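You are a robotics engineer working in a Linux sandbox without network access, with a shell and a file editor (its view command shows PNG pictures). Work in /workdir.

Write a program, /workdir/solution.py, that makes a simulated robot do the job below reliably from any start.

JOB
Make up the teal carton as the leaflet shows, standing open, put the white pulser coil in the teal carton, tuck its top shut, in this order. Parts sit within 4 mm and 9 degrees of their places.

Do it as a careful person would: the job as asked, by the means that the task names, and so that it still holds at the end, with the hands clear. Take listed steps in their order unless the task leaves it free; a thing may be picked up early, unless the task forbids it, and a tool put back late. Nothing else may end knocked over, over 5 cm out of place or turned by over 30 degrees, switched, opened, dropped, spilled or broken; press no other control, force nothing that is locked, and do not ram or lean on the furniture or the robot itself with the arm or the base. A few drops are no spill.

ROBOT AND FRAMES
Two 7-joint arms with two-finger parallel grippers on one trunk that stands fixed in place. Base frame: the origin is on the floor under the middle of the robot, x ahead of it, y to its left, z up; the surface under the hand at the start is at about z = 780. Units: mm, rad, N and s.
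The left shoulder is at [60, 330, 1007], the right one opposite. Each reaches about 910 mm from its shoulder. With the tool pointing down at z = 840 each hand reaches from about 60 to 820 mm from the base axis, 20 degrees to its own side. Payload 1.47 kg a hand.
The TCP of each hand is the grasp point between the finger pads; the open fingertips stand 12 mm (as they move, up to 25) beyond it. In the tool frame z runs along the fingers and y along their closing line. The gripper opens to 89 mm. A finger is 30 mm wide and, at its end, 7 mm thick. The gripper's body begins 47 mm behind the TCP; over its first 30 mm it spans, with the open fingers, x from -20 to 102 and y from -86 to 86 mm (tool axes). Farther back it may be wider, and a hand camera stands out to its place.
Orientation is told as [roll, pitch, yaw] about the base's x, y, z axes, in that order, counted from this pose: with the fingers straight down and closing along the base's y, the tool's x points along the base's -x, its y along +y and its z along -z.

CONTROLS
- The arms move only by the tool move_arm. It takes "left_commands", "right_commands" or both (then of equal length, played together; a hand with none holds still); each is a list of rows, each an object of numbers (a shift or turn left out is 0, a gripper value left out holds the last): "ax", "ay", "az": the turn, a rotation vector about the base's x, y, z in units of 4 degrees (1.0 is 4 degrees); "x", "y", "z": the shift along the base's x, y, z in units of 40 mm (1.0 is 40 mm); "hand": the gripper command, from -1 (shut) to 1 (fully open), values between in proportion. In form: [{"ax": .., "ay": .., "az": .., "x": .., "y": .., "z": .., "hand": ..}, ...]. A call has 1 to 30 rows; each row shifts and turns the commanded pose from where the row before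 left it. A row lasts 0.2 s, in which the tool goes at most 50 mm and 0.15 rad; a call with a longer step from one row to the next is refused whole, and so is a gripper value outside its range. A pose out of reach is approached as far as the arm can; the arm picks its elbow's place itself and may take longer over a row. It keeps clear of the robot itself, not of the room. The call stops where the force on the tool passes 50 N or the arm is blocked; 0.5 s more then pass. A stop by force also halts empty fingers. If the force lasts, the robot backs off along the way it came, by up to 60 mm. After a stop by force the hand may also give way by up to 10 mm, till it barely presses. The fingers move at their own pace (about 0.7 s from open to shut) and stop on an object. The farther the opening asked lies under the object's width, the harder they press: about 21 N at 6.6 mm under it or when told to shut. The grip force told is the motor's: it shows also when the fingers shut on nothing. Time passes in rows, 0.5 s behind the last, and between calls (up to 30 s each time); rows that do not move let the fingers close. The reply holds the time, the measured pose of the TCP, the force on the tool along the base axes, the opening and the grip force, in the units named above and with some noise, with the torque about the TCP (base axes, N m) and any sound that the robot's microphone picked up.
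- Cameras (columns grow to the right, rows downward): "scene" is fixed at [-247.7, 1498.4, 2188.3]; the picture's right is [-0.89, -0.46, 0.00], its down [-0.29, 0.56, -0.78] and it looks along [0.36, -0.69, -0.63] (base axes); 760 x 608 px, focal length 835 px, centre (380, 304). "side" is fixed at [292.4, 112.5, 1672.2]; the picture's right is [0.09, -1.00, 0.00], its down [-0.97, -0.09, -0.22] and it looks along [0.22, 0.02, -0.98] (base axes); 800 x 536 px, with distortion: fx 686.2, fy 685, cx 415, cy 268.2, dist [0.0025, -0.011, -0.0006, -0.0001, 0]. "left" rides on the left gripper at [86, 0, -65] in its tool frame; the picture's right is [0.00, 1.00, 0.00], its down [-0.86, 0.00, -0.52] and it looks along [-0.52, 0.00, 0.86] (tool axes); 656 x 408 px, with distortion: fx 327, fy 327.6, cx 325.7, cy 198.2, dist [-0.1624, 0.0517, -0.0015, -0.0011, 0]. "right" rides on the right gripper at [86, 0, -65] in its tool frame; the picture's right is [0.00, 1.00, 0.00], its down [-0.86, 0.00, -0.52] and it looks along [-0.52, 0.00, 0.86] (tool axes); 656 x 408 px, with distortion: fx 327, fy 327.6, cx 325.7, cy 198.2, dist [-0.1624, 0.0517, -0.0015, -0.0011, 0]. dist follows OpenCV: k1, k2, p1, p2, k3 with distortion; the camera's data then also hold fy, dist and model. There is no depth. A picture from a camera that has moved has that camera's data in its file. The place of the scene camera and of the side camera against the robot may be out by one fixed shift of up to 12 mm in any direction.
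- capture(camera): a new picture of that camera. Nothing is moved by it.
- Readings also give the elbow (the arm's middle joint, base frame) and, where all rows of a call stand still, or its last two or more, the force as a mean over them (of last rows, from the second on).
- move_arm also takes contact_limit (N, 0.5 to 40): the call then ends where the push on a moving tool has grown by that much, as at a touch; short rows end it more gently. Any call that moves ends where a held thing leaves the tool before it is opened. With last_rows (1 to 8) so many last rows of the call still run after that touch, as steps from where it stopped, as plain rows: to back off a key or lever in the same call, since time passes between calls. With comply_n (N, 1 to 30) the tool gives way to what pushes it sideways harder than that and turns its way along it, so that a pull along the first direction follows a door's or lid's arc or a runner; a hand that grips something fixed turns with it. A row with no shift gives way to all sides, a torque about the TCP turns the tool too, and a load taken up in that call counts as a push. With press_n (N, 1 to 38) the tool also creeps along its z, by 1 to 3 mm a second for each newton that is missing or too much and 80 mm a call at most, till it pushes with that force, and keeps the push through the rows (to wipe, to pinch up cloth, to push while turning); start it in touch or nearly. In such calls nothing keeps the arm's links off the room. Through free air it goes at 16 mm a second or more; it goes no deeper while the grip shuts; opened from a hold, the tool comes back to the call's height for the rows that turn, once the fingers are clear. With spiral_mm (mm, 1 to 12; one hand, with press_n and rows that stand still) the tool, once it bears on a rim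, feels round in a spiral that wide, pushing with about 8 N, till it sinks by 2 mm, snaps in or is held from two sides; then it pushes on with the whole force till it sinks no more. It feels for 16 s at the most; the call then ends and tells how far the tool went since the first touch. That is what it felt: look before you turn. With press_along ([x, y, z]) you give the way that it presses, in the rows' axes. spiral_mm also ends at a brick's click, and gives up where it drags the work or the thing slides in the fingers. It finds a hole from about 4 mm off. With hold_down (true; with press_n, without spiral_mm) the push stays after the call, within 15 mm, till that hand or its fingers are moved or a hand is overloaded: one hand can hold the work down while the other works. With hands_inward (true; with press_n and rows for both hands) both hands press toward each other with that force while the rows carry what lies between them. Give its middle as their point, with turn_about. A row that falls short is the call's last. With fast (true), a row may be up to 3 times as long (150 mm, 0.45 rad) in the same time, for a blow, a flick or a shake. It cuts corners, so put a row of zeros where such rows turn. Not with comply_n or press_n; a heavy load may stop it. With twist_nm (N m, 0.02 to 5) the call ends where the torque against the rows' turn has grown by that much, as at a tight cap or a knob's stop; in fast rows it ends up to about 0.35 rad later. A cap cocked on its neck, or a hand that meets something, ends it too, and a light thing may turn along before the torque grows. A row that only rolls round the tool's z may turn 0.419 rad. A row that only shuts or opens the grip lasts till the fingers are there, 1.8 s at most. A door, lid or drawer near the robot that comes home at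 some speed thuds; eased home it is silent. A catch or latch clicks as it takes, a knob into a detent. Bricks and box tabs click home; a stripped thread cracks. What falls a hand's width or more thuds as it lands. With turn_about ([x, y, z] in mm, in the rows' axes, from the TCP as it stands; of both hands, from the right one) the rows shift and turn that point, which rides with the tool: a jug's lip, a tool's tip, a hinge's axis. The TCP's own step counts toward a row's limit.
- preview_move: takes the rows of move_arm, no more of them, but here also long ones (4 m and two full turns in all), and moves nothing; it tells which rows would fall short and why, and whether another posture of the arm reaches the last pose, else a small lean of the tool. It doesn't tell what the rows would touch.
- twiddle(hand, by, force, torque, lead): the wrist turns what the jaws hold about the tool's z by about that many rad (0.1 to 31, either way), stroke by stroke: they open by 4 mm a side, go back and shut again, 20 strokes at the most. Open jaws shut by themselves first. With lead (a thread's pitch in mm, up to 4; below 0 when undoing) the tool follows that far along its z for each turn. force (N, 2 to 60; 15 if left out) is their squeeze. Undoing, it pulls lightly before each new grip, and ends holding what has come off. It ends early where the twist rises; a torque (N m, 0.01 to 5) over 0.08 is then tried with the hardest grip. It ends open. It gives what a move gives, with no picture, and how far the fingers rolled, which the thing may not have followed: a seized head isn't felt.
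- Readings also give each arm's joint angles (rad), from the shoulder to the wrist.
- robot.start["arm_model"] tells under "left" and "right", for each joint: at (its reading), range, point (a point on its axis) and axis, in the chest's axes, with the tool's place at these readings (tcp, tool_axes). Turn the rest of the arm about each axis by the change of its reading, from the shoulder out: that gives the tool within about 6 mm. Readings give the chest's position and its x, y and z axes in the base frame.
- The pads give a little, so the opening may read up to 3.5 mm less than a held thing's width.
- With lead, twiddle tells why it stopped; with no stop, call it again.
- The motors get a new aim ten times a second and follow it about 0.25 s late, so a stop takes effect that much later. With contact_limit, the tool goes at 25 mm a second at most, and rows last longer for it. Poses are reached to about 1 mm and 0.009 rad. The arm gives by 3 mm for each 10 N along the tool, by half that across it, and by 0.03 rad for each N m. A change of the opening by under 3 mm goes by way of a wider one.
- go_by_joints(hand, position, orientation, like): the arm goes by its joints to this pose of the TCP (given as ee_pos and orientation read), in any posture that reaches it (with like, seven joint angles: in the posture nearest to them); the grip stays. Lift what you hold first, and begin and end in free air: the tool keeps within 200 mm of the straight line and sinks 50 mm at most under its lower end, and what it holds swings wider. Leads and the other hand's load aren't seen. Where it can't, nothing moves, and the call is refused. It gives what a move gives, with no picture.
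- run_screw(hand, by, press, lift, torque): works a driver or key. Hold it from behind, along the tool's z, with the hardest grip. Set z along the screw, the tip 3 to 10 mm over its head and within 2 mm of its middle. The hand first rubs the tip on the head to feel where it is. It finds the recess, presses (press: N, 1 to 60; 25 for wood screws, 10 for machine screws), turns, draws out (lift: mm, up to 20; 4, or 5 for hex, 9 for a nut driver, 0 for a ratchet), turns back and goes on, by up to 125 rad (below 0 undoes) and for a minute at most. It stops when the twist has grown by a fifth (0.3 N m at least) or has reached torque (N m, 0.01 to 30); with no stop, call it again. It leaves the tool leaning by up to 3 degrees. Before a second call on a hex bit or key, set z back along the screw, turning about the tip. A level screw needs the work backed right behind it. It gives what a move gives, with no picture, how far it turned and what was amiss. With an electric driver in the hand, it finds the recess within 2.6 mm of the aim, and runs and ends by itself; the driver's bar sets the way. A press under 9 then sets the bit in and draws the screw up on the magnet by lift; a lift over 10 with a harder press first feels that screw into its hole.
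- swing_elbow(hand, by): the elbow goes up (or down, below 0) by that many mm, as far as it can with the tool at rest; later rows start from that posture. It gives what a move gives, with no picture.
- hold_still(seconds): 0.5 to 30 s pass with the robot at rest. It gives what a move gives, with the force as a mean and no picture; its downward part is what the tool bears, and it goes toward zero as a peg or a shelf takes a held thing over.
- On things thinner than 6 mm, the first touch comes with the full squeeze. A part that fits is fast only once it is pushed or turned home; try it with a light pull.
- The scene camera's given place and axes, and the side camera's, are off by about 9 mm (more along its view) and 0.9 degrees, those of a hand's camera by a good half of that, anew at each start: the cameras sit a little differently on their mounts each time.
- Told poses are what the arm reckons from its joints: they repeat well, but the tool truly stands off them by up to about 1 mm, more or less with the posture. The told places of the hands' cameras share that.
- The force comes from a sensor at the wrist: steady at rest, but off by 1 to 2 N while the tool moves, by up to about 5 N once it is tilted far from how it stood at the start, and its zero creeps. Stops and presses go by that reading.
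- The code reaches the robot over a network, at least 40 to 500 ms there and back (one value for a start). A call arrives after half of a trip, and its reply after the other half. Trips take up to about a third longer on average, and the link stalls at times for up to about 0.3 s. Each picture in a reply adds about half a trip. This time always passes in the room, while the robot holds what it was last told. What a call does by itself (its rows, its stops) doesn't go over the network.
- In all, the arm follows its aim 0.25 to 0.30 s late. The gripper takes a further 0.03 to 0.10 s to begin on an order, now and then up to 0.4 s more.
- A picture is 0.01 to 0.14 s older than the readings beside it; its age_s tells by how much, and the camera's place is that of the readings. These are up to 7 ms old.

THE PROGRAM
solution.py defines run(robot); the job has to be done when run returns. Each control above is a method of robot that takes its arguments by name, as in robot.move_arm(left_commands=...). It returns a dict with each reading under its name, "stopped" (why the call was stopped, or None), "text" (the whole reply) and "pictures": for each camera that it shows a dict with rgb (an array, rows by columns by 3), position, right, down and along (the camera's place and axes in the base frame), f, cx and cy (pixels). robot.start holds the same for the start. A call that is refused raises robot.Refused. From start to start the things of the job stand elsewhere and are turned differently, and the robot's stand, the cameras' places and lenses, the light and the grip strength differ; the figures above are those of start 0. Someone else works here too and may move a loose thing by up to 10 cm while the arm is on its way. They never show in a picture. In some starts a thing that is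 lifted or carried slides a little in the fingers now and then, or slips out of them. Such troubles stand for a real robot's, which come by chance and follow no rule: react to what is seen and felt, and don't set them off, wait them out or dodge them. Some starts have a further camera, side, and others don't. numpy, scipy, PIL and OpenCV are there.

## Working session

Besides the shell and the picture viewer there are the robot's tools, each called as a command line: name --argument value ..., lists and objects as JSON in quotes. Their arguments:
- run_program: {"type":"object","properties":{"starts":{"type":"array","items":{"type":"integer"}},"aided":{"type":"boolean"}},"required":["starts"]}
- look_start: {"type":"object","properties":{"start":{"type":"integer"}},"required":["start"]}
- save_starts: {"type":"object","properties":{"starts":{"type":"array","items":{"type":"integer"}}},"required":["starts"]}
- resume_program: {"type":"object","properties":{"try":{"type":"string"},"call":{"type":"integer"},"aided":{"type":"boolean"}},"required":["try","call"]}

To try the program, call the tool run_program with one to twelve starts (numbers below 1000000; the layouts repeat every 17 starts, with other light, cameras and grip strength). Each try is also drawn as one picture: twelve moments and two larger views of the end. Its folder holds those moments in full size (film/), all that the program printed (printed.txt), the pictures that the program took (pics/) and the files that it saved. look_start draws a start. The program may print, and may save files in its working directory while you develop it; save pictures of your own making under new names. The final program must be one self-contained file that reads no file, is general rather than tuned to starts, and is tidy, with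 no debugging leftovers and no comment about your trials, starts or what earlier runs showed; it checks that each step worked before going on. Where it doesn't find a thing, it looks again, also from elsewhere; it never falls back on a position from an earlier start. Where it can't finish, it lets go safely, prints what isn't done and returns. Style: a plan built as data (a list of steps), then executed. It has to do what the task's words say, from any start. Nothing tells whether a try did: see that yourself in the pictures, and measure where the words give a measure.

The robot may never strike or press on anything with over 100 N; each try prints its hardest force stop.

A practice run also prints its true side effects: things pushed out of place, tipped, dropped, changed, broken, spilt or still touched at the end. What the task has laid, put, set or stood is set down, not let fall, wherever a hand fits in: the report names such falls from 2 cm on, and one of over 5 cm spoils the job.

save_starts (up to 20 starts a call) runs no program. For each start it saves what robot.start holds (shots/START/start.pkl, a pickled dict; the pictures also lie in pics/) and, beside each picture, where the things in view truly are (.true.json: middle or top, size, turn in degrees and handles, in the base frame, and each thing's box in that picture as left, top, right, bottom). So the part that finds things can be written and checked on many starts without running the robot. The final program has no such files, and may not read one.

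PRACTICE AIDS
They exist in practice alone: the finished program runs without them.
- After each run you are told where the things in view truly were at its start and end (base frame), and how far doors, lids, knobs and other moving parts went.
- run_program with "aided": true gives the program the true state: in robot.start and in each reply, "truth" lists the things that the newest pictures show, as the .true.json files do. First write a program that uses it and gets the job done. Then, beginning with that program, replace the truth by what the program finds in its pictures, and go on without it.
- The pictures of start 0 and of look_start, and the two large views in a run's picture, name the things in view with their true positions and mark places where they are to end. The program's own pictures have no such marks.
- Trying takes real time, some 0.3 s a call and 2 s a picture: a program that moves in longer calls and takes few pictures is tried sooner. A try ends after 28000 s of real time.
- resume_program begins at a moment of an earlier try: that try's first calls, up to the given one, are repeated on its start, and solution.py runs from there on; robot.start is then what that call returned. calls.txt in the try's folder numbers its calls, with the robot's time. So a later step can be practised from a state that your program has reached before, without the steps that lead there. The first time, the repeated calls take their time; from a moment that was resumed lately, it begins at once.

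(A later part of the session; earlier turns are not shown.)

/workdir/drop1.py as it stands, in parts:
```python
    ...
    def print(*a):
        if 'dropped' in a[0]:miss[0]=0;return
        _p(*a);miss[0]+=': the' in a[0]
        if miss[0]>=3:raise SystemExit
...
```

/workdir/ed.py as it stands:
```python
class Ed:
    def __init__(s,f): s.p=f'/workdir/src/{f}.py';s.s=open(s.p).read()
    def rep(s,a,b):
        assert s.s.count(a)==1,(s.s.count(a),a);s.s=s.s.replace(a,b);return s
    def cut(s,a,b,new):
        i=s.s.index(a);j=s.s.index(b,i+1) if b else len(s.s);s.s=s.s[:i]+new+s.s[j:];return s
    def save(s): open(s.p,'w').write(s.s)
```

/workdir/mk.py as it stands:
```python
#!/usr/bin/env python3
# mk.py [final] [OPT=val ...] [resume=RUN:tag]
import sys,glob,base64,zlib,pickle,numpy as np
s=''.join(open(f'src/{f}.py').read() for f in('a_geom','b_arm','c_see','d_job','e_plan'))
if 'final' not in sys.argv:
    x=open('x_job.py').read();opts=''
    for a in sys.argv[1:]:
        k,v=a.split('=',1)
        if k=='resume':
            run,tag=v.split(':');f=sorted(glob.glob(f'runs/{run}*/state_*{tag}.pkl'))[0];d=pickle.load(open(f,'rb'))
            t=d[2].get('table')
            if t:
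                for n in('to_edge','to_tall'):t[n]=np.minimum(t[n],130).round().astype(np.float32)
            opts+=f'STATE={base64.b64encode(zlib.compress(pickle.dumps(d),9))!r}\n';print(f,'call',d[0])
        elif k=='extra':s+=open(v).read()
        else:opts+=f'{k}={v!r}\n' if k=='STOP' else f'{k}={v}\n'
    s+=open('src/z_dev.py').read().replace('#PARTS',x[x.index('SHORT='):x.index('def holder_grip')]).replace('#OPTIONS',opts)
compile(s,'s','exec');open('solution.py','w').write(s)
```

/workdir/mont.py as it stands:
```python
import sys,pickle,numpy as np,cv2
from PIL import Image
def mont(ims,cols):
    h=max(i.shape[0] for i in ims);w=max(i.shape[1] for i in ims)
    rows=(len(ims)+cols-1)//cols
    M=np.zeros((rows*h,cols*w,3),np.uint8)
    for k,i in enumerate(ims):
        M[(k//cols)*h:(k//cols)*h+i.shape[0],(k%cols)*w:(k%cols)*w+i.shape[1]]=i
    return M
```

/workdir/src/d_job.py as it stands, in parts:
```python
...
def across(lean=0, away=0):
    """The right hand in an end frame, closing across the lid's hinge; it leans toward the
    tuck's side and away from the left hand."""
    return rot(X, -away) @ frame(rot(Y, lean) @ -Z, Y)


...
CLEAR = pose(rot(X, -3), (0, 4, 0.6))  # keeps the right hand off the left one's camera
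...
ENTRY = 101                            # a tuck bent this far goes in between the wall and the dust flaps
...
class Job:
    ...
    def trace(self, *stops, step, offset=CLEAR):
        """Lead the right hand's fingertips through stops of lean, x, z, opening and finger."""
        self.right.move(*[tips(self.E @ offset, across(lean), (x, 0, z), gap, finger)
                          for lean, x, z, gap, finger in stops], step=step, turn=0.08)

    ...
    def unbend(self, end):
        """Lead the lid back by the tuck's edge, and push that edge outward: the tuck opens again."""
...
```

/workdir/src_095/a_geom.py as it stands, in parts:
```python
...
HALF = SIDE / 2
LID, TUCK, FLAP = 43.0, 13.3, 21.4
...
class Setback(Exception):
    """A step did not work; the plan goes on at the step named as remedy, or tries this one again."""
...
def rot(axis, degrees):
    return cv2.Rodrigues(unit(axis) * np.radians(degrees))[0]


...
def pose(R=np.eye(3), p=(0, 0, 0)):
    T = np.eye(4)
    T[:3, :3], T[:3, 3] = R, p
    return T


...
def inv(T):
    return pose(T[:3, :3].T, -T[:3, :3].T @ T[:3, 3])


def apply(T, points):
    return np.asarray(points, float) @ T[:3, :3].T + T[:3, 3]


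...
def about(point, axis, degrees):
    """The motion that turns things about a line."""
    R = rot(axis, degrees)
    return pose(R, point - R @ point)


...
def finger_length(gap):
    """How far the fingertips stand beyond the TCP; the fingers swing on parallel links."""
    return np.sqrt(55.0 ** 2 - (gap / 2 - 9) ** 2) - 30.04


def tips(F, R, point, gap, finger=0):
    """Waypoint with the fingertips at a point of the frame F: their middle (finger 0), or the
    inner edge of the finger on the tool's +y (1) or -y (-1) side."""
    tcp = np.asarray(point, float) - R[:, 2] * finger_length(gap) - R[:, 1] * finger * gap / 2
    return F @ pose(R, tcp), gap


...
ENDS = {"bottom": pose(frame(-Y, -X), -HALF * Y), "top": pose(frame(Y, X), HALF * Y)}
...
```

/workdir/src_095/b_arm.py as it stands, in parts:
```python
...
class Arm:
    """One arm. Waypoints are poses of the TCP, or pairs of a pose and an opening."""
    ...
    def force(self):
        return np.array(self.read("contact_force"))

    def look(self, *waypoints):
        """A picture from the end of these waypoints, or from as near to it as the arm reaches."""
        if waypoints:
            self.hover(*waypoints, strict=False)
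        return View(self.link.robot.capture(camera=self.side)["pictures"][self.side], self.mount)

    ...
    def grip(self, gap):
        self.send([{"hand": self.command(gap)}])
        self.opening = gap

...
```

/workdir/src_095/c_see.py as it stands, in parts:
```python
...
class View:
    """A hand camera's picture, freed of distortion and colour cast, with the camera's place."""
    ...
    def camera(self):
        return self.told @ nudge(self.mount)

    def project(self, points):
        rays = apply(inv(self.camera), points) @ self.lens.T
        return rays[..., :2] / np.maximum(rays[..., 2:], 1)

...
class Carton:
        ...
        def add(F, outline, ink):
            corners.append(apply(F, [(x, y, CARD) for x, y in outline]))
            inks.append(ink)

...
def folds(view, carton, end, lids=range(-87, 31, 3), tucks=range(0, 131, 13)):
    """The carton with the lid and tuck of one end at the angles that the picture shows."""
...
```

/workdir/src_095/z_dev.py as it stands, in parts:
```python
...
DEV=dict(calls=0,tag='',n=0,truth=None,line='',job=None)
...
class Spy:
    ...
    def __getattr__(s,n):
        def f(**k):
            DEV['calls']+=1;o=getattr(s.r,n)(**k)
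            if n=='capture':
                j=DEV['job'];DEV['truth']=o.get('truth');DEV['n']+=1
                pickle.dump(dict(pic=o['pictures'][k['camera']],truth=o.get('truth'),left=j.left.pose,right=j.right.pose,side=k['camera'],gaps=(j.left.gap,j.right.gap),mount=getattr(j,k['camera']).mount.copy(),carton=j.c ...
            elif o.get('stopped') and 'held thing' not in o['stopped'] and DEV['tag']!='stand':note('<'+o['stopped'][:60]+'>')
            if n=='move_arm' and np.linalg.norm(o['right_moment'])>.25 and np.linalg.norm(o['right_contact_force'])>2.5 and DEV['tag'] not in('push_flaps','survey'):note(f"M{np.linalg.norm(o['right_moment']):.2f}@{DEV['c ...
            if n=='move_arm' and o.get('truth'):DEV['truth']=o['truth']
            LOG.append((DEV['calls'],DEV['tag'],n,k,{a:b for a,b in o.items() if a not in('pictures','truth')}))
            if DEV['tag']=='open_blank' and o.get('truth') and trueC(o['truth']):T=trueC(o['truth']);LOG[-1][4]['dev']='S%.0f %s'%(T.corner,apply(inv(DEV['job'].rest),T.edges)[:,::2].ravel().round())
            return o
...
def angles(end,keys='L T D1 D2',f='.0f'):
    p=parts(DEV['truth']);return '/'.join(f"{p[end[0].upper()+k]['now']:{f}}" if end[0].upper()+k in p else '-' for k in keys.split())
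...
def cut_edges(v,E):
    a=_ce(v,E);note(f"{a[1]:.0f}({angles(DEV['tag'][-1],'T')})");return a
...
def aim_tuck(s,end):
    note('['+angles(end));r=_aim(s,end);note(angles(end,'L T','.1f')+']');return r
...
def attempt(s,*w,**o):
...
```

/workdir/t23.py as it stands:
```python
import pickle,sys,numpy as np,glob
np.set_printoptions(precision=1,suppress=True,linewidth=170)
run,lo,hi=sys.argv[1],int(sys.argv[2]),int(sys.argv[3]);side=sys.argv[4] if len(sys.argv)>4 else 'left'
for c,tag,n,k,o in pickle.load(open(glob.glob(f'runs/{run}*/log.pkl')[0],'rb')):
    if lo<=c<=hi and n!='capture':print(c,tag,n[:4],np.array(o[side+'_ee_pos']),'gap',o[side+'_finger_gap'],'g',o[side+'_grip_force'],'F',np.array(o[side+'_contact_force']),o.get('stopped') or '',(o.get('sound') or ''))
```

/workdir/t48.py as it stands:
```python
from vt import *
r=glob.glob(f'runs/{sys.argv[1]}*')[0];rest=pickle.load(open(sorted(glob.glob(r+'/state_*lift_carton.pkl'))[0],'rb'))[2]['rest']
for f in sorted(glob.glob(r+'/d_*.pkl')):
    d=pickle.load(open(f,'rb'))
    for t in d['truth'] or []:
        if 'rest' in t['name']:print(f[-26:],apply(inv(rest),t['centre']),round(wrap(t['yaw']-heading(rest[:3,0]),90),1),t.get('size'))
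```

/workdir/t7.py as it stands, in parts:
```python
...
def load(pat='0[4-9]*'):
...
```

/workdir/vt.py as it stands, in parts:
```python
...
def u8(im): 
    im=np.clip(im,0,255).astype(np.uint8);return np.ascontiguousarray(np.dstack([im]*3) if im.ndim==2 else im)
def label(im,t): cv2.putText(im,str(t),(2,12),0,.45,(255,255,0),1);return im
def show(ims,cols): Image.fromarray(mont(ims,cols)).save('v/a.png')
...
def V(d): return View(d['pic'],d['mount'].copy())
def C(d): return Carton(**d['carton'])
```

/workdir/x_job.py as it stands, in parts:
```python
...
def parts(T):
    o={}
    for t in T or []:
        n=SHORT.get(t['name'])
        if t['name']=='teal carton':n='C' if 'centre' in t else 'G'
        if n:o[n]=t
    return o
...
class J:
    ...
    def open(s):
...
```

View /workdir/v/a.png

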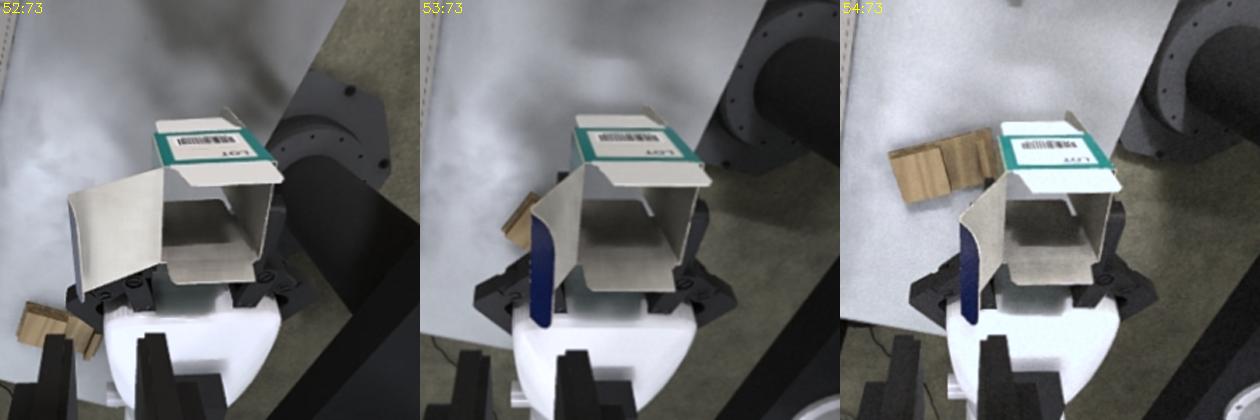

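```bash
cd /workdir && sed -n 330,480p src/c_see.py
```

```text
        corners, inks = shape.panels()
        for posed, yaw in product(shape.resting(), range(0, 360, 15)):
            K = pose(rot(Z, yaw), [*place[:2], TABLE]) @ posed
            by = triangulate @ np.concatenate([imprint.offset(apply(K, corners), inks) for imprint in imprints])
            K = shift(K, np.r_[by[:2], np.clip(by[2], 0, REST)])
            guesses.append((sum(imprint.likeness(apply(K, corners), inks) for imprint in imprints), replace(shape, K=K)))
    fits = [fit(views, guess, (6, 6, 6, 8, 10, 8, 10 * (not shut), 8, 8, 8, 8), reach=10)[0]
            for _, guess in sorted(guesses, key=lambda guess: -guess[0])[:10]]
    scores = [np.mean([imprint.likeness(*found.panels()) for imprint in imprints]) for found in fits]
    return fits[np.argmax(scores)], max(scores)


def folds(view, carton, end, lids=range(-87, 31, 3), tucks=range(0, 131, 13)):
    """The carton with the lid and tuck of one end at the angles that the picture shows."""
    def evidence(trial):
        outline = Outline(view, trial)
        if not len(outline.panel):
            return 0
        return (outline.contrast(outline.pixels(trial.panels()[0]), 2.5) - 0.35) * len(outline.panel)

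    dust = getattr(carton, end)[2]
    best = max((replace(carton, **{end: (lid, tuck, dust)}) for lid, tuck in product(lids, tucks)), key=evidence)
    doubt = np.zeros(11)
    doubt[FOLDS[end]] = 4, 12
    return fit([view], best, doubt, reach=5)[0]


def cut_edges(view, E):
    """The angles of a half-shut lid and of its tuck, from the way that their bright cut edges run."""
    def ridge(F, along, taper, slack):
        along, aside = np.meshgrid(along, np.arange(-slack, slack + 0.01, 0.1))
        lines = [np.dstack([aside + x, -taper * along ** 2, along]) for x in (-0.8, 0, 0.8)]
        red = sample(view.rgb[..., 0], view.project(apply(F, lines)))
        return (2 * red[1] - red[0] - red[2]).mean(1).max()

    def hinge(angle):
        return E @ pose(rot(Y, angle), (-HALF, HALF, 0.5))

    def crease(angle):
        return hinge(lid) @ pose(rot(Y, angle), (0, -1.2, LID))

    lid = max(np.arange(48, 80, 0.25), key=lambda angle: ridge(hinge(angle), np.arange(28, 41, 0.5), 0, 0))
    return lid, max(np.arange(60, 131, 0.5),
                    key=lambda angle: ridge(crease(angle), np.arange(1.5, 7.5, 0.4), 1 / 128, 1.2))


def patches(view, height):
    """Middles of the strongly coloured patches that are about as large as the carton."""
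    vivid = cv2.morphologyEx(np.uint8((view.tint > 0.3) * view.valid), cv2.MORPH_CLOSE, disc(3))
    _, _, stats, middles = cv2.connectedComponentsWithStats(vivid)
    for area, middle in zip(stats[1:, cv2.CC_STAT_AREA], middles[1:]):
        point = view.on_level(middle, height)
        scale = np.linalg.norm(point - view.camera[:3, 3]) / view.lens[0, 0]
        if 300 < area * scale ** 2 < 20000 and np.linalg.norm(point[:2]) < 900:
            yield point


def lying(place, yaw, corner, floor=TABLE + REST):
    """The carton lying on its front if it is flat, else on its label, opened by that angle."""
    tip = 90 if corner < 13 else 90 - corner
    height = floor + CARD + HALF * np.sin(np.radians(corner))
    return Carton(pose(rot(Z, yaw) @ rot(Y, tip), [*place[:2], height]), corner)


# ---------------------------------------------------------------- the coil in pictures

def spot_coil(view, F, reach, count=1):
    """The best matches of the coil's two copper pins and the stud between them in the plane z = 0
    of the frame F, as pairs of a score and a frame whose x runs through the pins."""
    scale = 1 if reach > 60 else 3
    rgb = cv2.GaussianBlur(view.flatten(view.rgb * view.valid[..., None], F, reach, scale), (0, 0), 0.9 * scale)
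    light = rgb.max(2) + 25
    copper = np.maximum(rgb @ np.float32([1, -0.7, -0.3]) / light, -0.03)

    def around(image, offset):
        return [cv2.warpAffine(image, np.c_[np.eye(2), way * scale * offset[:2]], image.shape[::-1],
                               borderMode=cv2.BORDER_REPLICATE) for way in (1, -1)]

    best, angle = np.full(copper.shape, -1.0), np.zeros(copper.shape)
    for yaw in np.arange(0, 180, 15 if scale == 1 else 3):
        along, aside, _ = rot(Z, yaw).T
        pins = around(copper, PIN * along)
        plain = np.max(around(copper, 7 * aside) + [copper], 0)
        white = np.minimum(*around(light, 7 * aside))
        score = 0.7 * np.minimum(*pins) + 0.15 * sum(pins) - plain
        score *= 1 + 3 * np.clip(1 - light / white, 0, 0.35)
        angle[score > best] = yaw
        best = np.maximum(best, score)
    matches = []
    for _ in range(count):
        row, column = np.unravel_index(best.argmax(), best.shape)
        place = np.r_[(np.array([column, row]) - len(best) // 2) / scale, 0]
        matches.append((best[row, column], F @ pose(rot(Z, angle[row, column]), place)))
        cv2.circle(best, (int(column), int(row)), 30 * scale, -1, -1)
    return matches


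# ---------------------------------------------------------------- the table in pictures

class TableMap:
    """How far each place on the table is from its edges and from the tall things on it."""
    F, REACH, SCALE = pose(p=(550, 0, TABLE)), 450, 0.5

    def __init__(self, views, blank):
        cells = np.mgrid[:2 * round(self.REACH * self.SCALE) + 1, :2 * round(self.REACH * self.SCALE) + 1]
        places = (np.dstack(cells[::-1]) - self.cell(blank)) / self.SCALE
        away = np.linalg.norm(places, axis=2)
        free, tall, slopes = np.zeros(away.shape, bool), np.zeros(away.shape, bool), np.zeros(places.shape)
        for view in views:
            seen = view.flatten(view.valid, self.F, self.REACH, self.SCALE) > 0.99
            rgb = view.flatten(cv2.GaussianBlur(view.rgb, (0, 0), 1), self.F, self.REACH, self.SCALE)
            light = rgb.mean(2) + 15
            hue = (rgb - rgb.mean(2, keepdims=True)) / light[..., None]
            steep = cv2.morphologyEx(np.log(light), cv2.MORPH_GRADIENT, disc(1))
            plain = seen & (steep < 0.09) & (light > 75) & (np.ptp(hue, axis=2) < 0.2)
            plain = cv2.morphologyEx(np.uint8(plain), cv2.MORPH_OPEN, disc(6))
            labels = cv2.connectedComponents(plain)[1]
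            votes = np.bincount(labels.ravel(), (plain * light ** 2 * (away < 160)).ravel())
            free |= (labels == votes.argmax()) & (plain > 0)
            redness = (hue[..., 0] - hue[..., 1]) * (seen & (light > 35) & (away > 95))
            leaflet, box = (cv2.morphologyEx(np.uint8(mask), cv2.MORPH_OPEN, disc(9))
                            for mask in (redness < -0.1, redness > 0.2))
            tall |= ((leaflet > 0) & ~free) | (cv2.dilate(box, disc(12)) > 0)
            slope = np.dstack(np.gradient(np.log(rgb[..., 2] + 15))[::-1]) * seen[..., None]
            slopes += slope / np.maximum(np.linalg.norm(slope, axis=2, keepdims=True), 0.06)
        top = cv2.morphologyEx(np.uint8(free | (away < 40)), cv2.MORPH_CLOSE, disc(25))
        _, yaw, behind_front = max((self.edge(places, slopes, yaw) for yaw in range(-60, 61)), key=lambda e: e[0])
        behind_left = self.edge(places, slopes * (places @ rot(Z, yaw)[:2, 0] < 130)[..., None], yaw - 90)[2]
        self.to_edge = cv2.distanceTransform(top * behind_front * behind_left, cv2.DIST_L2, 5) / self.SCALE
        self.to_tall = cv2.distanceTransform(np.uint8(~tall), cv2.DIST_L2, 5) / self.SCALE

    @staticmethod
    def edge(places, slopes, yaw):
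        """The clearest line across that heading where floor gives way to table, short of the blank:
        its strength, the heading, and the cells behind it."""
        way = rot(Z, yaw)[:2, 0]
        ahead = places @ way
        strength, lines = np.histogram(ahead, np.arange(-330, -40, 2), weights=slopes @ way)
        strength = np.convolve(strength, (1, 2, 1), "same")
        return strength.max(), yaw, ahead > lines[strength.argmax()]

    def cell(self, points):
        return (apply(inv(self.F), points)[..., :2] + self.REACH) * self.SCALE

    def at(self, distances, points):
        return sample(distances, self.cell(np.reshape(points, (-1, 3))))
```

```bash
cd /workdir && python3 t23.py 095_start52 66 73 right | cut -c1-200; python3 t23.py 095_start54 66 73 right | cut -c1-200; python3 t48.py 095_start53 | awk '{print $1,$2,$3,$4,$5,$6}' | awk 'NR%3==1' | head -12
```

```text
66 creaseb move [ 544.  -156.2 1069.4] gap 56.1 g 0.1 F [ 0.3 -0.4  0.3]  
67 creaseb move [ 543.9 -155.3 1042.2] gap 56.1 g 0.1 F [0.1 0.1 0.4]  
68 creaseb move [ 543.5 -155.8 1042.3] gap 7.1 g 0.0 F [ 0.1 -0.2  0.2]  
69 creaseb move [ 565.9 -146.6 1016.3] gap 7.1 g 0.1 F [-0.2 -0.8  0.3]  
70 creaseb move [ 565.8 -146.6 1016.2] gap 16.4 g 0.0 F [ 0.3 -1.2  0.2]  
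71 creaseb move [ 542.9 -156.4 1059.4] gap 16.4 g 0.0 F [-0.4 -0.9 -0.1]  
72 creaseb move [ 560.7 -134.4 1083. ] gap 16.4 g 0.0 F [-0.1  0.  -0.1]  
66 creaseb move [ 546.1   21.  1067.4] gap 56.4 g 0.0 F [0.2 0.6 0.5]  
67 creaseb move [ 544.6   22.6 1040.4] gap 56.4 g 0.2 F [ 0.  -0.1  0.1]  
68 creaseb move [ 544.6   22.6 1040.4] gap 6.4 g 0.0 F [0.1 0.  0. ]  
69 creaseb move [ 567.3   29.7 1015.5] gap 6.4 g 0.0 F [ 0.4 -0.7 -0.1]  
70 creaseb move [ 567.5   29.4 1014.2] gap 15.6 g 0.0 F [ 0.1 -1.1 -0.2]  
71 creaseb move [ 544.4   22.4 1057.6] gap 15.6 g 0.1 F [ 0.3 -1.   0.1]  
72 creaseb move [ 564.8   39.4 1081.1] gap 15.6 g 0.0 F [ 0.7  0.6 -0.7]  
_start53/d_0004_survey.pkl [2.7 0.5 9. ] -0.5
_start53/d_0013_survey.pkl [2.7 0.5 9. ] -0.5
t53/d_0024_sight_blank.pkl [2.7 0.5 9. ] -0.5
rt53/d_0030_open_blank.pkl [2.7 0.5 9. ] -0.5
t53/d_0045_lift_carton.pkl [3.6 0.8 9. ] -0.5
_start53/d_0063_square.pkl [3.6 0.8 9. ] -0.5
5_start53/d_0080_tuckb.pkl [3.6 0.8 9. ] -0.5
5_start53/d_0092_tuckb.pkl [3.6 0.8 9. ] -0.5
5_start53/d_0098_tuckb.pkl [3.6 0.8 9. ] -0.5
art53/d_0115_turn_over.pkl [3.6 0.8 9. ] -0.5
tart53/d_0127_lay_back.pkl [3.6 0.8 9. ] -0.5
tart53/d_0159_put_coil.pkl [-2.5 2.7 9. ] -1.5
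```

```bash
cd /workdir && python3 - <<'E'
from ed import Ed
e=Ed('d_job')
e.rep('''        view = self.right.look(tips(self.E @ CLEAR, across(), (-45, -15, 85), 16))
        self.carton = folds(view, self.carton, end)
        return getattr(self.carton, end)[:2]
''','''        for lean, x in ((0, -45), (-20, -85)):     # from one place the tuck may be seen edge on
            view = self.right.look(tips(self.E @ CLEAR, across(lean), (x, -15, 85), 16))
            self.carton = folds(view, self.carton, end)
            lid, tuck, _ = getattr(self.carton, end)
            if tuck >= 35:
                break
        return lid, tuck
''')
e.save()
E
./mk.py resume=095_start52:0065_creaseb
```

```text
runs/095_start52/state_0065_creaseb.pkl call 65
```

resume_program --try "095_start52" --call 65 --aided true

```text
start 52: the program ran to its end; ended at 431 s after 229 calls; force stops 0; side effects: none; picture: runs/096_start52/film.png
truly, at the start (base frame, mm): white pulser coil middle [534.0, -44.0, 790.0], turned 138.0 degrees; teal carton top [547.0, 56.0, 819.0], turned -180.0 degrees; top tuck middle [503.0, 149.0, 802.0], turned to 0.0 degrees (shut 90.0, open 0.0); top lid middle [503.0, 121.0, 802.0], turned to 0.0 degrees (shut 90.0, open 0.0); carton panel middle [503.0, 76.0, 802.0], turned to 6.0 degrees (shut 0.0, open 90.0); side panel middle [503.0, 76.0, 799.0], turned to 6.0 degrees (shut 0.0, open 90.0); bottom label-side dust flap middle [502.0, 44.0, 799.0], turned to -0.0 degrees (shut 90.0, open 0.0); top far-side dust flap middle [546.0, 109.0, 800.0], turned to 0.0 degrees (shut 90.0, open 0.0); back box flap middle [565.0, -344.0, 915.0], turned to -18.0 degrees (shut 90.0, open -18.0); carton panel middle [547.0,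 77.0, 800.0], turned to 6.0 degrees (shut 0.0, open 90.0); blank rest middle [528.0, 77.0, 789.0], turned -90.0 degrees; bottom far-side dust flap middle [549.0, 44.0, 799.0], turned to 0.0 degrees (shut 90.0, open 0.0); bottom lid middle [547.0, 32.0, 796.0], turned to -0.0 degrees (shut 90.0, open 0.0); left box flap middle [456.0, -430.0, 912.0], turned to -18.0 degrees (shut 90.0, open -18.0); bottom tuck middle [548.0, 5.0, 796.0], turned to -0.0 degrees (shut 90.0, open 0.0); sealed carton middle [495.0, -383.0, 850.0], turned 0.0 degrees
truly, at the end (base frame, mm): teal carton middle [450.0, -84.0, 803.0], turned -72.0 degrees; white pulser coil middle [472.0, -78.0, 792.0], turned 111.0 degrees; teal carton top [472.0, -78.0, 783.0], turned -72.0 degrees; blank rest middle [528.0, 76.0, 789.0], turned -90.0 degrees; top far-side dust flap middle [470.0, -66.0, 825.0], turned to 89.3 degrees (shut 90.0, open 0.0); carton panel middle [465.0, -56.0, 803.0], turned to 91.8 degrees (shut 0.0, open 90.0); top lid middle [471.0, -76.0, 826.0], turned to 90.0 degrees (shut 90.0, open 0.0); top label-side dust flap middle [473.0, -88.0, 823.0], turned to 100.0 degrees (shut 90.0, open 0.0); top tuck middle [452.0, -82.0, 819.0], turned to 100.8 degrees (shut 90.0, open 0.0); carton panel middle [493.0, -70.0, 803.0], turned to 91.8 degrees (shut 0.0, open 90.0); bottom far-side dust flap middle [467.0, -67.0, 781.0], turned to 89.3 degrees (shut 90.0, open 0.0); side panel middle [478.0, -98.0, 803.0], turned to 91.8 degrees (shut 0.0, open 90.0); bottom tuck middle [491.0, -72.0, 787.0], turned to 99.2 degrees (shut 90.0, open 0.0); bottom lid middle [472.0, -78.0, 780.0], turned to 90.0 degrees (shut 90.0, open 0.0); bottom label-side dust flap middle [476.0,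 -87.0, 781.0], turned to 89.7 degrees (shut 90.0, open 0.0); carton leaflet middle [733.0, -79.0, 913.0], turned -88.0 degrees
truly, parts that move: top tuck turns from 90 (shut) to 0 (open) degrees: 0 at the start, 0 to 101.1 on the way, 100.8 at the end; top lid turns from 90 (shut) to 0 (open) degrees: 0 at the start, -91.4 to 90 on the way, 90 at the end; carton panel turns from 0 (shut) to 90 (open) degrees: 6 at the start, 6 to 6 on the way, 6 at the end; side panel turns from 0 (shut) to 90 (open) degrees: 6 at the start, 6 to 132.2 on the way, 91.8 at the end; bottom label-side dust flap turns from 90 (shut) to 0 (open) degrees: -0 at the start, -0 to 90.3 on the way, 89.7 at the end; top far-side dust flap turns from 90 (shut) to 0 (open) degrees: 0 at the start, 0 to 100 on the way, 89.3 at the end; back box flap turns from 90 (shut) to -18 (open) degrees: -18 at the start, -18 to -18 on the way, -18 at the end; carton panel turns from 0 (shut) to 90 (open) degrees: 6 at the start, 6 to 6 on the way, 6 at the end
65 creaseb: short [ 606. -118. 1081.] -69 [-14.  -5.  -0.] [ 0.3  0.9  0.2  0.4 -0.1  2.1  1.6]
81 tuckb: lid-58(-60) [67/70/86/90 86(85) 94(93) 96(97) 100(99) 65.3/99.2] lid90(90) > 90.0/99.2/89.3/90.2
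pick up the coil: the coil has been moved
pick up the coil: the coil lies too near the carton
172 restand: <stopped in row 7 (right hand): the force on the tool changed>
219 pick_coil: coil err [ 0.5 -0.1]
227 put_coil: in K [ -0.2 -11.5  -1. ] 3.0 0 seen [-0.  -1.2] -63/73/13/-36
254 tuckt: lid-72(-61) [70/71/87/100 98(96) 99(96) 98(96) 98(96) 97(96) 98(96) 98(96) 102(101) 69.6/101.1] lid90(90) > 90.0/100.8/89.3/100.0
287 finish: lid91(90)
The coil is in the carton, and the carton is shut.
calls 294 t 431
```

```bash
cd /workdir && cp -r src src_096 && cat probe5.py && cat > t50.py <<'E'
# gather V-pose samples with truth
from vt import *
S=[]
for f in sorted(glob.glob('runs/07[5-9]*/d_*_tuck?.pkl')+glob.glob('runs/0[89]*/d_*_tuck?.pkl')+glob.glob('runs/1*/d_*_tuck?.pkl')):
    d=pickle.load(open(f,'rb'))
    if d['side']!='right' or not d['truth'] or not d['carton']:continue
    end='top' if f.endswith('t.pkl') else 'bottom';p=parts(d['truth']);e=end[0].upper()
    if e+'T' not in p or e+'L' not in p:continue
    c=C(d);E=c.K@ENDS[end];g=d['gaps'][1];tip=apply(inv(E)@d['right'],(0,g/2,finger_length(g)))
    lean=np.degrees(np.arcsin(-(inv(E)@d['right'])[0,2]))
    if 15<g<30 and abs(tip[0]-22)<4 and 3<tip[2]<9 and 8<lean<15:S.append((f,end,p[e+'L']['now'],p[e+'T']['now']))
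pickle.dump(S,open('v/vs.pkl','wb'));print(len(S),len({s[0].split('/')[1] for s in S}))
E
python3 t50.py; cat > t51.py <<'E'
from vt import *
S=pickle.load(open('v/vs.pkl','rb'));S=[s for s in S if 93<s[3]<103];seen=set();ims=[]
for f,end,lid,tuck in S[::-1]:
    k=f.split('/')[1][3:]
    if k in seen:continue
    seen.add(k);d=pickle.load(open(f,'rb'));v=V(d);E=C(d).K@ENDS[end]
    F=E@pose(rot(Y,lid),(-HALF,0,.5))@pose(rot(Y,tuck),(0,0,LID))
    m=v.project(apply(F,(0,14,7))).round().astype(int);h=36;sc=6
    im=cv2.resize(u8(v.rgb)[m[1]-h:m[1]+h,m[0]-h:m[0]+h],None,fx=sc,fy=sc,interpolation=cv2.INTER_CUBIC)
    a=np.radians(np.arange(0,91,30));pts=[(0,20.8,s) for s in(0,3)]+[(0,13.8+7*np.cos(x),6.3+7*np.sin(x)) for x in a]+[(0,y,13.3) for y in(7,0,-7,-14)]
    for p in v.project(apply(F,pts)):cv2.circle(im,tuple(int(x) for x in(p-m+h+.5)*sc),1,(255,0,0),-1)
    for p in v.project(apply(E,[(22,y,0) for y in(22,14,7,0)])):cv2.circle(im,tuple(int(x) for x in(p-m+h+.5)*sc),1,(0,255,0),-1)
    ims.append(label(im,f'{k} {end[0]} {lid:.0f}/{tuck:.0f} cam{apply(inv(F),v.camera[:3,3]).round()}'))
    if len(ims)==6:break
show(ims,3)
E
python3 t51.py
```

```text
def hook():
    _s=Arm.send
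    def send(s,rows,**o):
        r=_s(s,rows,**o)
        if DEV['tag'].startswith('tuck') and s.side=='right':
            e=DEV['tag'][-1];p=apply(inv(DEV['job'].E)@s.pose,(15,s.gap/2,finger_length(s.gap)))
            print(f"t{s.link.reading['clock']:.0f} f2 {p[0]:.1f},{p[2]:.1f} g{s.gap:.0f}",angles(e,'L T D1 D2'))
        return r
    Arm.send=send
120 14
```

View /workdir/v/a.png

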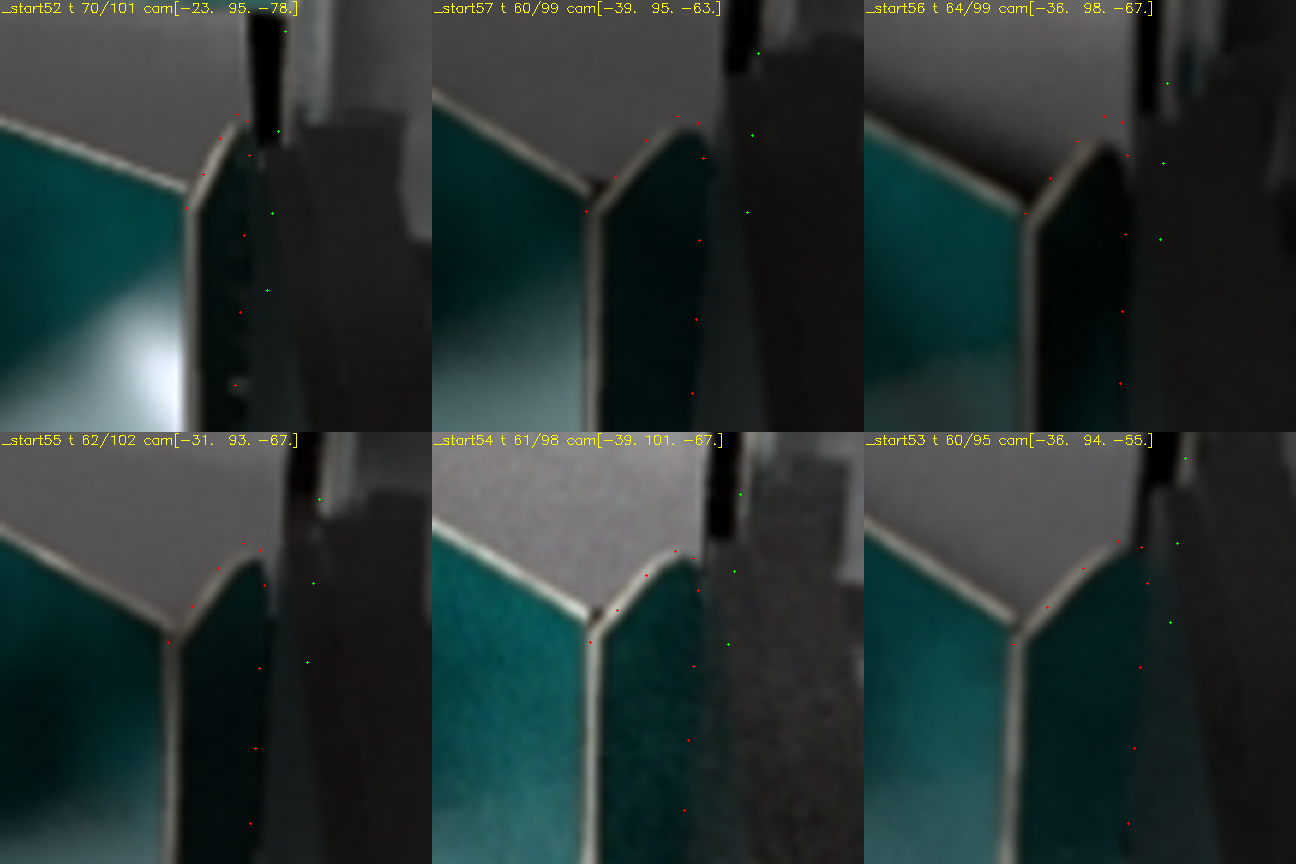

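```bash
cd /workdir && cat > t52.py <<'E'
from vt import *
if not os.path.exists('v/vs2.pkl') or 'new' in sys.argv:
    D=[]
    for f,end,lid,tuck in pickle.load(open('v/vs.pkl','rb')):
        if tuck<84 or tuck>106:continue
        d=pickle.load(open(f,'rb'));v=V(d);E=C(d).K@ENDS[end]
        for n in('blue','tint','ink','valid'):delattr(v,n)
        v.rgb=v.rgb.astype(np.float16);D.append((f.split('/')[1]+end[0],vars(v),E,lid,tuck))
    pickle.dump(D,open('v/vs2.pkl','wb'))
D=[]
for k,d,E,l,t in pickle.load(open('v/vs2.pkl','rb')):
    v=View.__new__(View);vars(v).update(d);v.rgb=np.float32(v.rgb);D.append((k,v,E,l,t))
def make(l0=12,l1=41,t0=1.5,t1=9,R=7,w=.8,ch=0,log=0,cub=0,ly=22,ty=20.8,st=6.3,sy=0):
    def f(view,E):
        im=view.rgb[...,ch] if ch<3 else view.rgb.mean(2)
        if log:im=np.log(im+log)
        im=np.ascontiguousarray(im)
        def ridge(F,along,inset,slack):
            best=-9
            for dy in([0] if not sy else(-sy,0,sy)):
                a,aside=np.meshgrid(along,np.arange(-slack,slack+.01,.1))
                lines=[np.dstack([aside+x,-inset(a),a+dy]) for x in(-w,0,w)]
                px=view.project(apply(F,lines));g=np.float32(px).reshape(3,-1,2)
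                red=cv2.remap(im,g,None,cv2.INTER_CUBIC if cub else cv2.INTER_LINEAR).reshape(px.shape[:-1])
                best=max(best,(2*red[1]-red[0]-red[2]).mean(1).max())
            return best
        hinge=lambda a:E@pose(rot(Y,a),(-HALF,ly,.5))
        lid=max(np.arange(54,74,.25),key=lambda a:ridge(hinge(a),np.arange(28,41,.5),lambda s:0*s,0))
        if l0:
            mid=hinge(lid)@pose(p=(0,0,35))
            d=max(np.arange(-4,4.1,.125),key=lambda a:ridge(mid@pose(rot(Y,a)),np.arange(l0,l1,.5)-35,lambda s:0*s,.6))
            end=mid@pose(rot(Y,d));lid+=d
        else:end=hinge(lid)@pose(p=(0,0,35))
        inset=lambda s:R-np.sqrt(np.maximum(R*R-np.maximum(s-st,0)**2,0))
        return lid,max(np.arange(76,114,.25),key=lambda a:ridge(end@pose(rot(Y,a),(0,ty-ly,LID-35)),np.arange(t0,t1,.3),inset,1.2))
    return f
def ev(name,f):
    R=np.array([f(v,E) for k,v,E,l,t in D])-np.array([d[3:] for d in D]);ks=np.array([d[0] for d in D])
    m=np.array([R[ks==k,1].mean() for k in ks]);print(name,'lid %.2f+-%.2f tuck %.2f+-%.2f  between %.2f within %.2f max %.1f'%(R[:,0].mean(),R[:,0].std(),R[:,1].mean(),R[:,1].std(),m.std(),(R[:,1]-m).std(),abs(R[:,1]-R[:,1].mean()).max()),flush=True)
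    return R
if __name__=='__main__':
    print(len(D),len({d[0] for d in D}));ev('now',cut_edges)
    for k in(dict(l0=0,t1=7.5),dict(t1=7.5),dict(),dict(t1=10.5),dict(log=30),dict(cub=1),dict(l0=20),dict(t0=1),dict(t0=2.2),dict(w=.6)):ev(k,make(**k))
E
time python3 t52.py
```

```text
109 28
now lid 0.70+-0.66 tuck 0.07+-1.18  between 0.91 within 0.76 max 2.5
{'l0': 0, 't1': 7.5} lid 0.77+-0.95 tuck -2.05+-1.54  between 1.14 within 1.03 max 9.4
{'t1': 7.5} lid 0.57+-1.37 tuck -1.84+-1.54  between 1.08 within 1.09 max 9.9
{} lid 0.57+-1.37 tuck -2.22+-1.50  between 1.07 within 1.05 max 9.5
{'t1': 10.5} lid 0.57+-1.37 tuck -2.34+-1.77  between 1.25 within 1.25 max 8.9
{'log': 30} lid 0.44+-1.37 tuck -2.56+-1.49  between 1.09 within 1.02 max 9.1
{'cub': 1} lid 0.55+-1.37 tuck -2.36+-1.48  between 1.04 within 1.04 max 9.3
{'l0': 20} lid 0.51+-1.06 tuck -2.17+-1.27  between 0.93 within 0.86 max 4.0
{'t0': 1} lid 0.57+-1.37 tuck -2.00+-1.45  between 1.02 within 1.02 max 9.7
{'t0': 2.2} lid 0.57+-1.37 tuck -2.67+-1.63  between 1.15 within 1.15 max 8.5
{'w': 0.6} lid 0.57+-1.37 tuck -2.30+-1.46  between 1.05 within 1.01 max 9.4
real	0m53.227s
user	0m52.566s
sys	0m1.069s
```

```bash
cd /workdir && python3 - <<'E'
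from ed import Ed
e=Ed('d_job')
e.cut('''        for _ in range(9):
            tuck = cut_edges''','''    def unbend(''','''        for _ in range(24):
            tuck = cut_edges(arm.look(), self.E)[1]
            if tuck > RIM:
                break
            arm.grip(arm.opening - np.clip((RIM - tuck) / 9, 0.35, 1.5))
        return RIM < tuck < RIM + 13

    def dip_tuck(self):
        """Lower the lid gently. As long as the tuck meets the rim, it is bent a little more; tells
        whether it went into the slot."""
        arm = self.right
        x = apply(inv(self.E) @ arm.pose, (0, arm.gap / 2, finger_length(arm.gap)))[0] + 2
        self.trace((11.5, x, 5.8, arm.opening, 1), (11.5, x, 4, arm.opening, 1), step=1.5)
        pivot = apply(arm.aim, (0, arm.opening / 2, finger_length(arm.opening)))
        lowered = about(pivot, self.E[:3, 1], -12) @ arm.aim
        for _ in range(16):
            if not arm.attempt(lowered, step=1, turn=0.02, contact_limit=1.5):
                return True
            arm.grip(arm.opening - 0.4)
        return False

''')
e.rep('''            if not self.aim_tuck(end):
                self.unbend(end)
                raise Setback("the tuck does not point at the slot")
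            self.dip_tuck()
''','''            if not (self.aim_tuck(end) and self.dip_tuck()):
                self.unbend(end)
                raise Setback("the tuck does not find the slot")
''')
e.rep('''ENTRY = 101                            # a tuck bent this far goes in between the wall and the dust flaps''','''RIM, ENTRY = 94, 97                    # a tuck bent this far meets the wall's rim, or goes in behind it''')
e.save()
E
cat > probe8.py <<'E'


def hook():
    _s=Arm.send;_d=Job.dip_tuck;on=[0]
    def send(s,rows,**o):
        r=_s(s,rows,**o)
        if on[0]:
            e=DEV['tag'][-1];T=inv(DEV['job'].E)@s.pose;p,q=apply(T,[(0,k*s.gap/2,finger_length(s.gap)) for k in(1,-1)])
            print(f"  f2 {p[0]:.1f},{p[2]:.1f} f1z {q[2]:.1f} g{s.gap:.1f} F{s.force[2]:.1f}",'stop' if r else '',angles(e,'L T','.1f'))
        return r
    def dip(s):
        on[0]=1;r=_d(s);on[0]=0;return r
    Arm.send=send;Job.dip_tuck=dip
E
sed -i "s/elif o.get('stopped') and 'held thing' not in o\['stopped'\] and DEV\['tag'\]!='stand'/elif o.get('stopped') and 'held thing' not in o['stopped'] and DEV['tag']!='stand' and k.get('contact_limit')!=1.5/" src/z_dev.py
./mk.py resume=095_start57:tuckb extra=probe8.py STOP=tuckb RIM=92
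```

```text
runs/095_start57/state_0079_tuckb.pkl call 79
```

resume_program --try "095_start57" --call 79 --aided true

```text
start 57: the program ran to its end; ended at 191 s after 22 calls; force stops 0; side effects: teal carton is still touched; teal carton  back is still touched; picture: runs/097_start57/film.png
truly, at the start (base frame, mm): white pulser coil middle [583.0, 18.0, 790.0], turned 40.0 degrees; teal carton top [516.0, 143.0, 819.0], turned 150.0 degrees; back box flap middle [565.0, -194.0, 915.0], turned to -18.0 degrees (shut 90.0, open -18.0); left box flap middle [456.0, -280.0, 912.0], turned to -18.0 degrees (shut 90.0, open -18.0); sealed carton middle [495.0, -233.0, 850.0], turned 0.0 degrees; top tuck middle [524.0, 245.0, 802.0], turned to 0.0 degrees (shut 90.0, open 0.0); sealed carton middle [542.0, -233.0, 850.0], turned 0.0 degrees; top lid middle [510.0, 221.0, 802.0], turned to 0.0 degrees (shut 90.0, open 0.0); sealed carton middle [495.0, -280.0, 850.0], turned 0.0 degrees; carton panel middle [488.0, 183.0, 802.0], turned to 6.0 degrees (shut 0.0, open 90.0); top far-side dust flap middle [541.0, 189.0, 800.0], turned to 0.0 degrees (shut 90.0, open 0.0); sealed carton middle [588.0, -233.0, 850.0], turned 0.0 degrees; side panel middle [488.0, 183.0, 799.0], turned to 6.0 degrees (shut 0.0, open 90.0); sealed carton middle [542.0, -280.0, 850.0], turned 0.0 degrees; carton panel middle [526.0, 161.0, 800.0], turned to 6.0 degrees (shut 0.0, open 90.0); bottom label-side dust flap middle [471.0, 155.0, 799.0], turned to -0.0 degrees (shut 90.0, open 0.0)
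truly, at the end (base frame, mm): teal carton middle [541.0, 5.0, 946.0], turned -67.0 degrees; white pulser coil middle [583.0, 18.0, 790.0], turned 40.0 degrees; teal carton top [521.0, -4.0, 967.0], turned -67.0 degrees; carton panel middle [512.0, 17.0, 947.0], turned to 90.4 degrees (shut 0.0, open 90.0); bottom far-side dust flap middle [517.0, 7.0, 970.0], turned to 79.8 degrees (shut 90.0, open 0.0); carton panel middle [500.0, -12.0, 946.0], turned to 90.4 degrees (shut 0.0, open 90.0); top far-side dust flap middle [511.0, 17.0, 914.0], turned to 0.0 degrees (shut 90.0, open 0.0); bottom label-side dust flap middle [524.0, -15.0, 969.0], turned to 84.7 degrees (shut 90.0, open 0.0); side panel middle [529.0, -24.0, 946.0], turned to 90.4 degrees (shut 0.0, open 90.0); bottom lid middle [528.0, -2.0, 985.0], turned to 42.3 degrees (shut 90.0, open 0.0); top label-side dust flap middle [530.0, -23.0, 913.0], turned to -0.0 degrees (shut 90.0, open 0.0); top lid middle [500.0, -11.0, 902.0], turned to 0.2 degrees (shut 90.0, open 0.0); bottom tuck middle [510.0, -10.0, 996.0], turned to 86.5 degrees (shut 90.0, open 0.0); top tuck middle [500.0, -11.0, 874.0], turned to 0.0 degrees (shut 90.0, open 0.0); back box flap middle [565.0, -194.0, 915.0], turned to -18.0 degrees (shut 90.0, open -18.0); blank rest middle [510.0, 170.0, 789.0], turned -120.0 degrees
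truly, parts that move: back box flap turns from 90 (shut) to -18 (open) degrees: -18 at the start, -18 to -18 on the way, -18 at the end; left box flap turns from 90 (shut) to -18 (open) degrees: -18 at the start, -18 to -18 on the way, -18 at the end; top tuck turns from 90 (shut) to 0 (open) degrees: 0 at the start, 0 to 0 on the way, 0 at the end; top lid turns from 90 (shut) to 0 (open) degrees: 0 at the start, 0 to 0.2 on the way, 0.2 at the end; carton panel turns from 0 (shut) to 90 (open) degrees: 6 at the start, 6 to 6 on the way, 6 at the end; top far-side dust flap turns from 90 (shut) to 0 (open) degrees: 0 at the start, 0 to 0 on the way, 0 at the end; side panel turns from 0 (shut) to 90 (open) degrees: 6 at the start, 6 to 131.2 on the way, 90.4 at the end; carton panel turns from 0 (shut) to 90 (open) degrees: 6 at the start, 6 to 6 on the way, 6 at the end
  f2 26.6,4.3 f1z 9.9 g28.8 F-0.3  62.9/92.0
  f2 25.6,4.9 f1z 4.8 g28.8 F1.2 stop 73.0/91.9
  f2 25.6,4.1 f1z 4.2 g28.8 F1.7  73.0/91.8
  f2 26.2,4.2 f1z 4.2 g28.8 F2.0  73.0/91.7
79 tuckb: lid-29(-29) [61/60/85/82 93(92) 54.2/92.0] lid43(42)
calls 101 t 190
```

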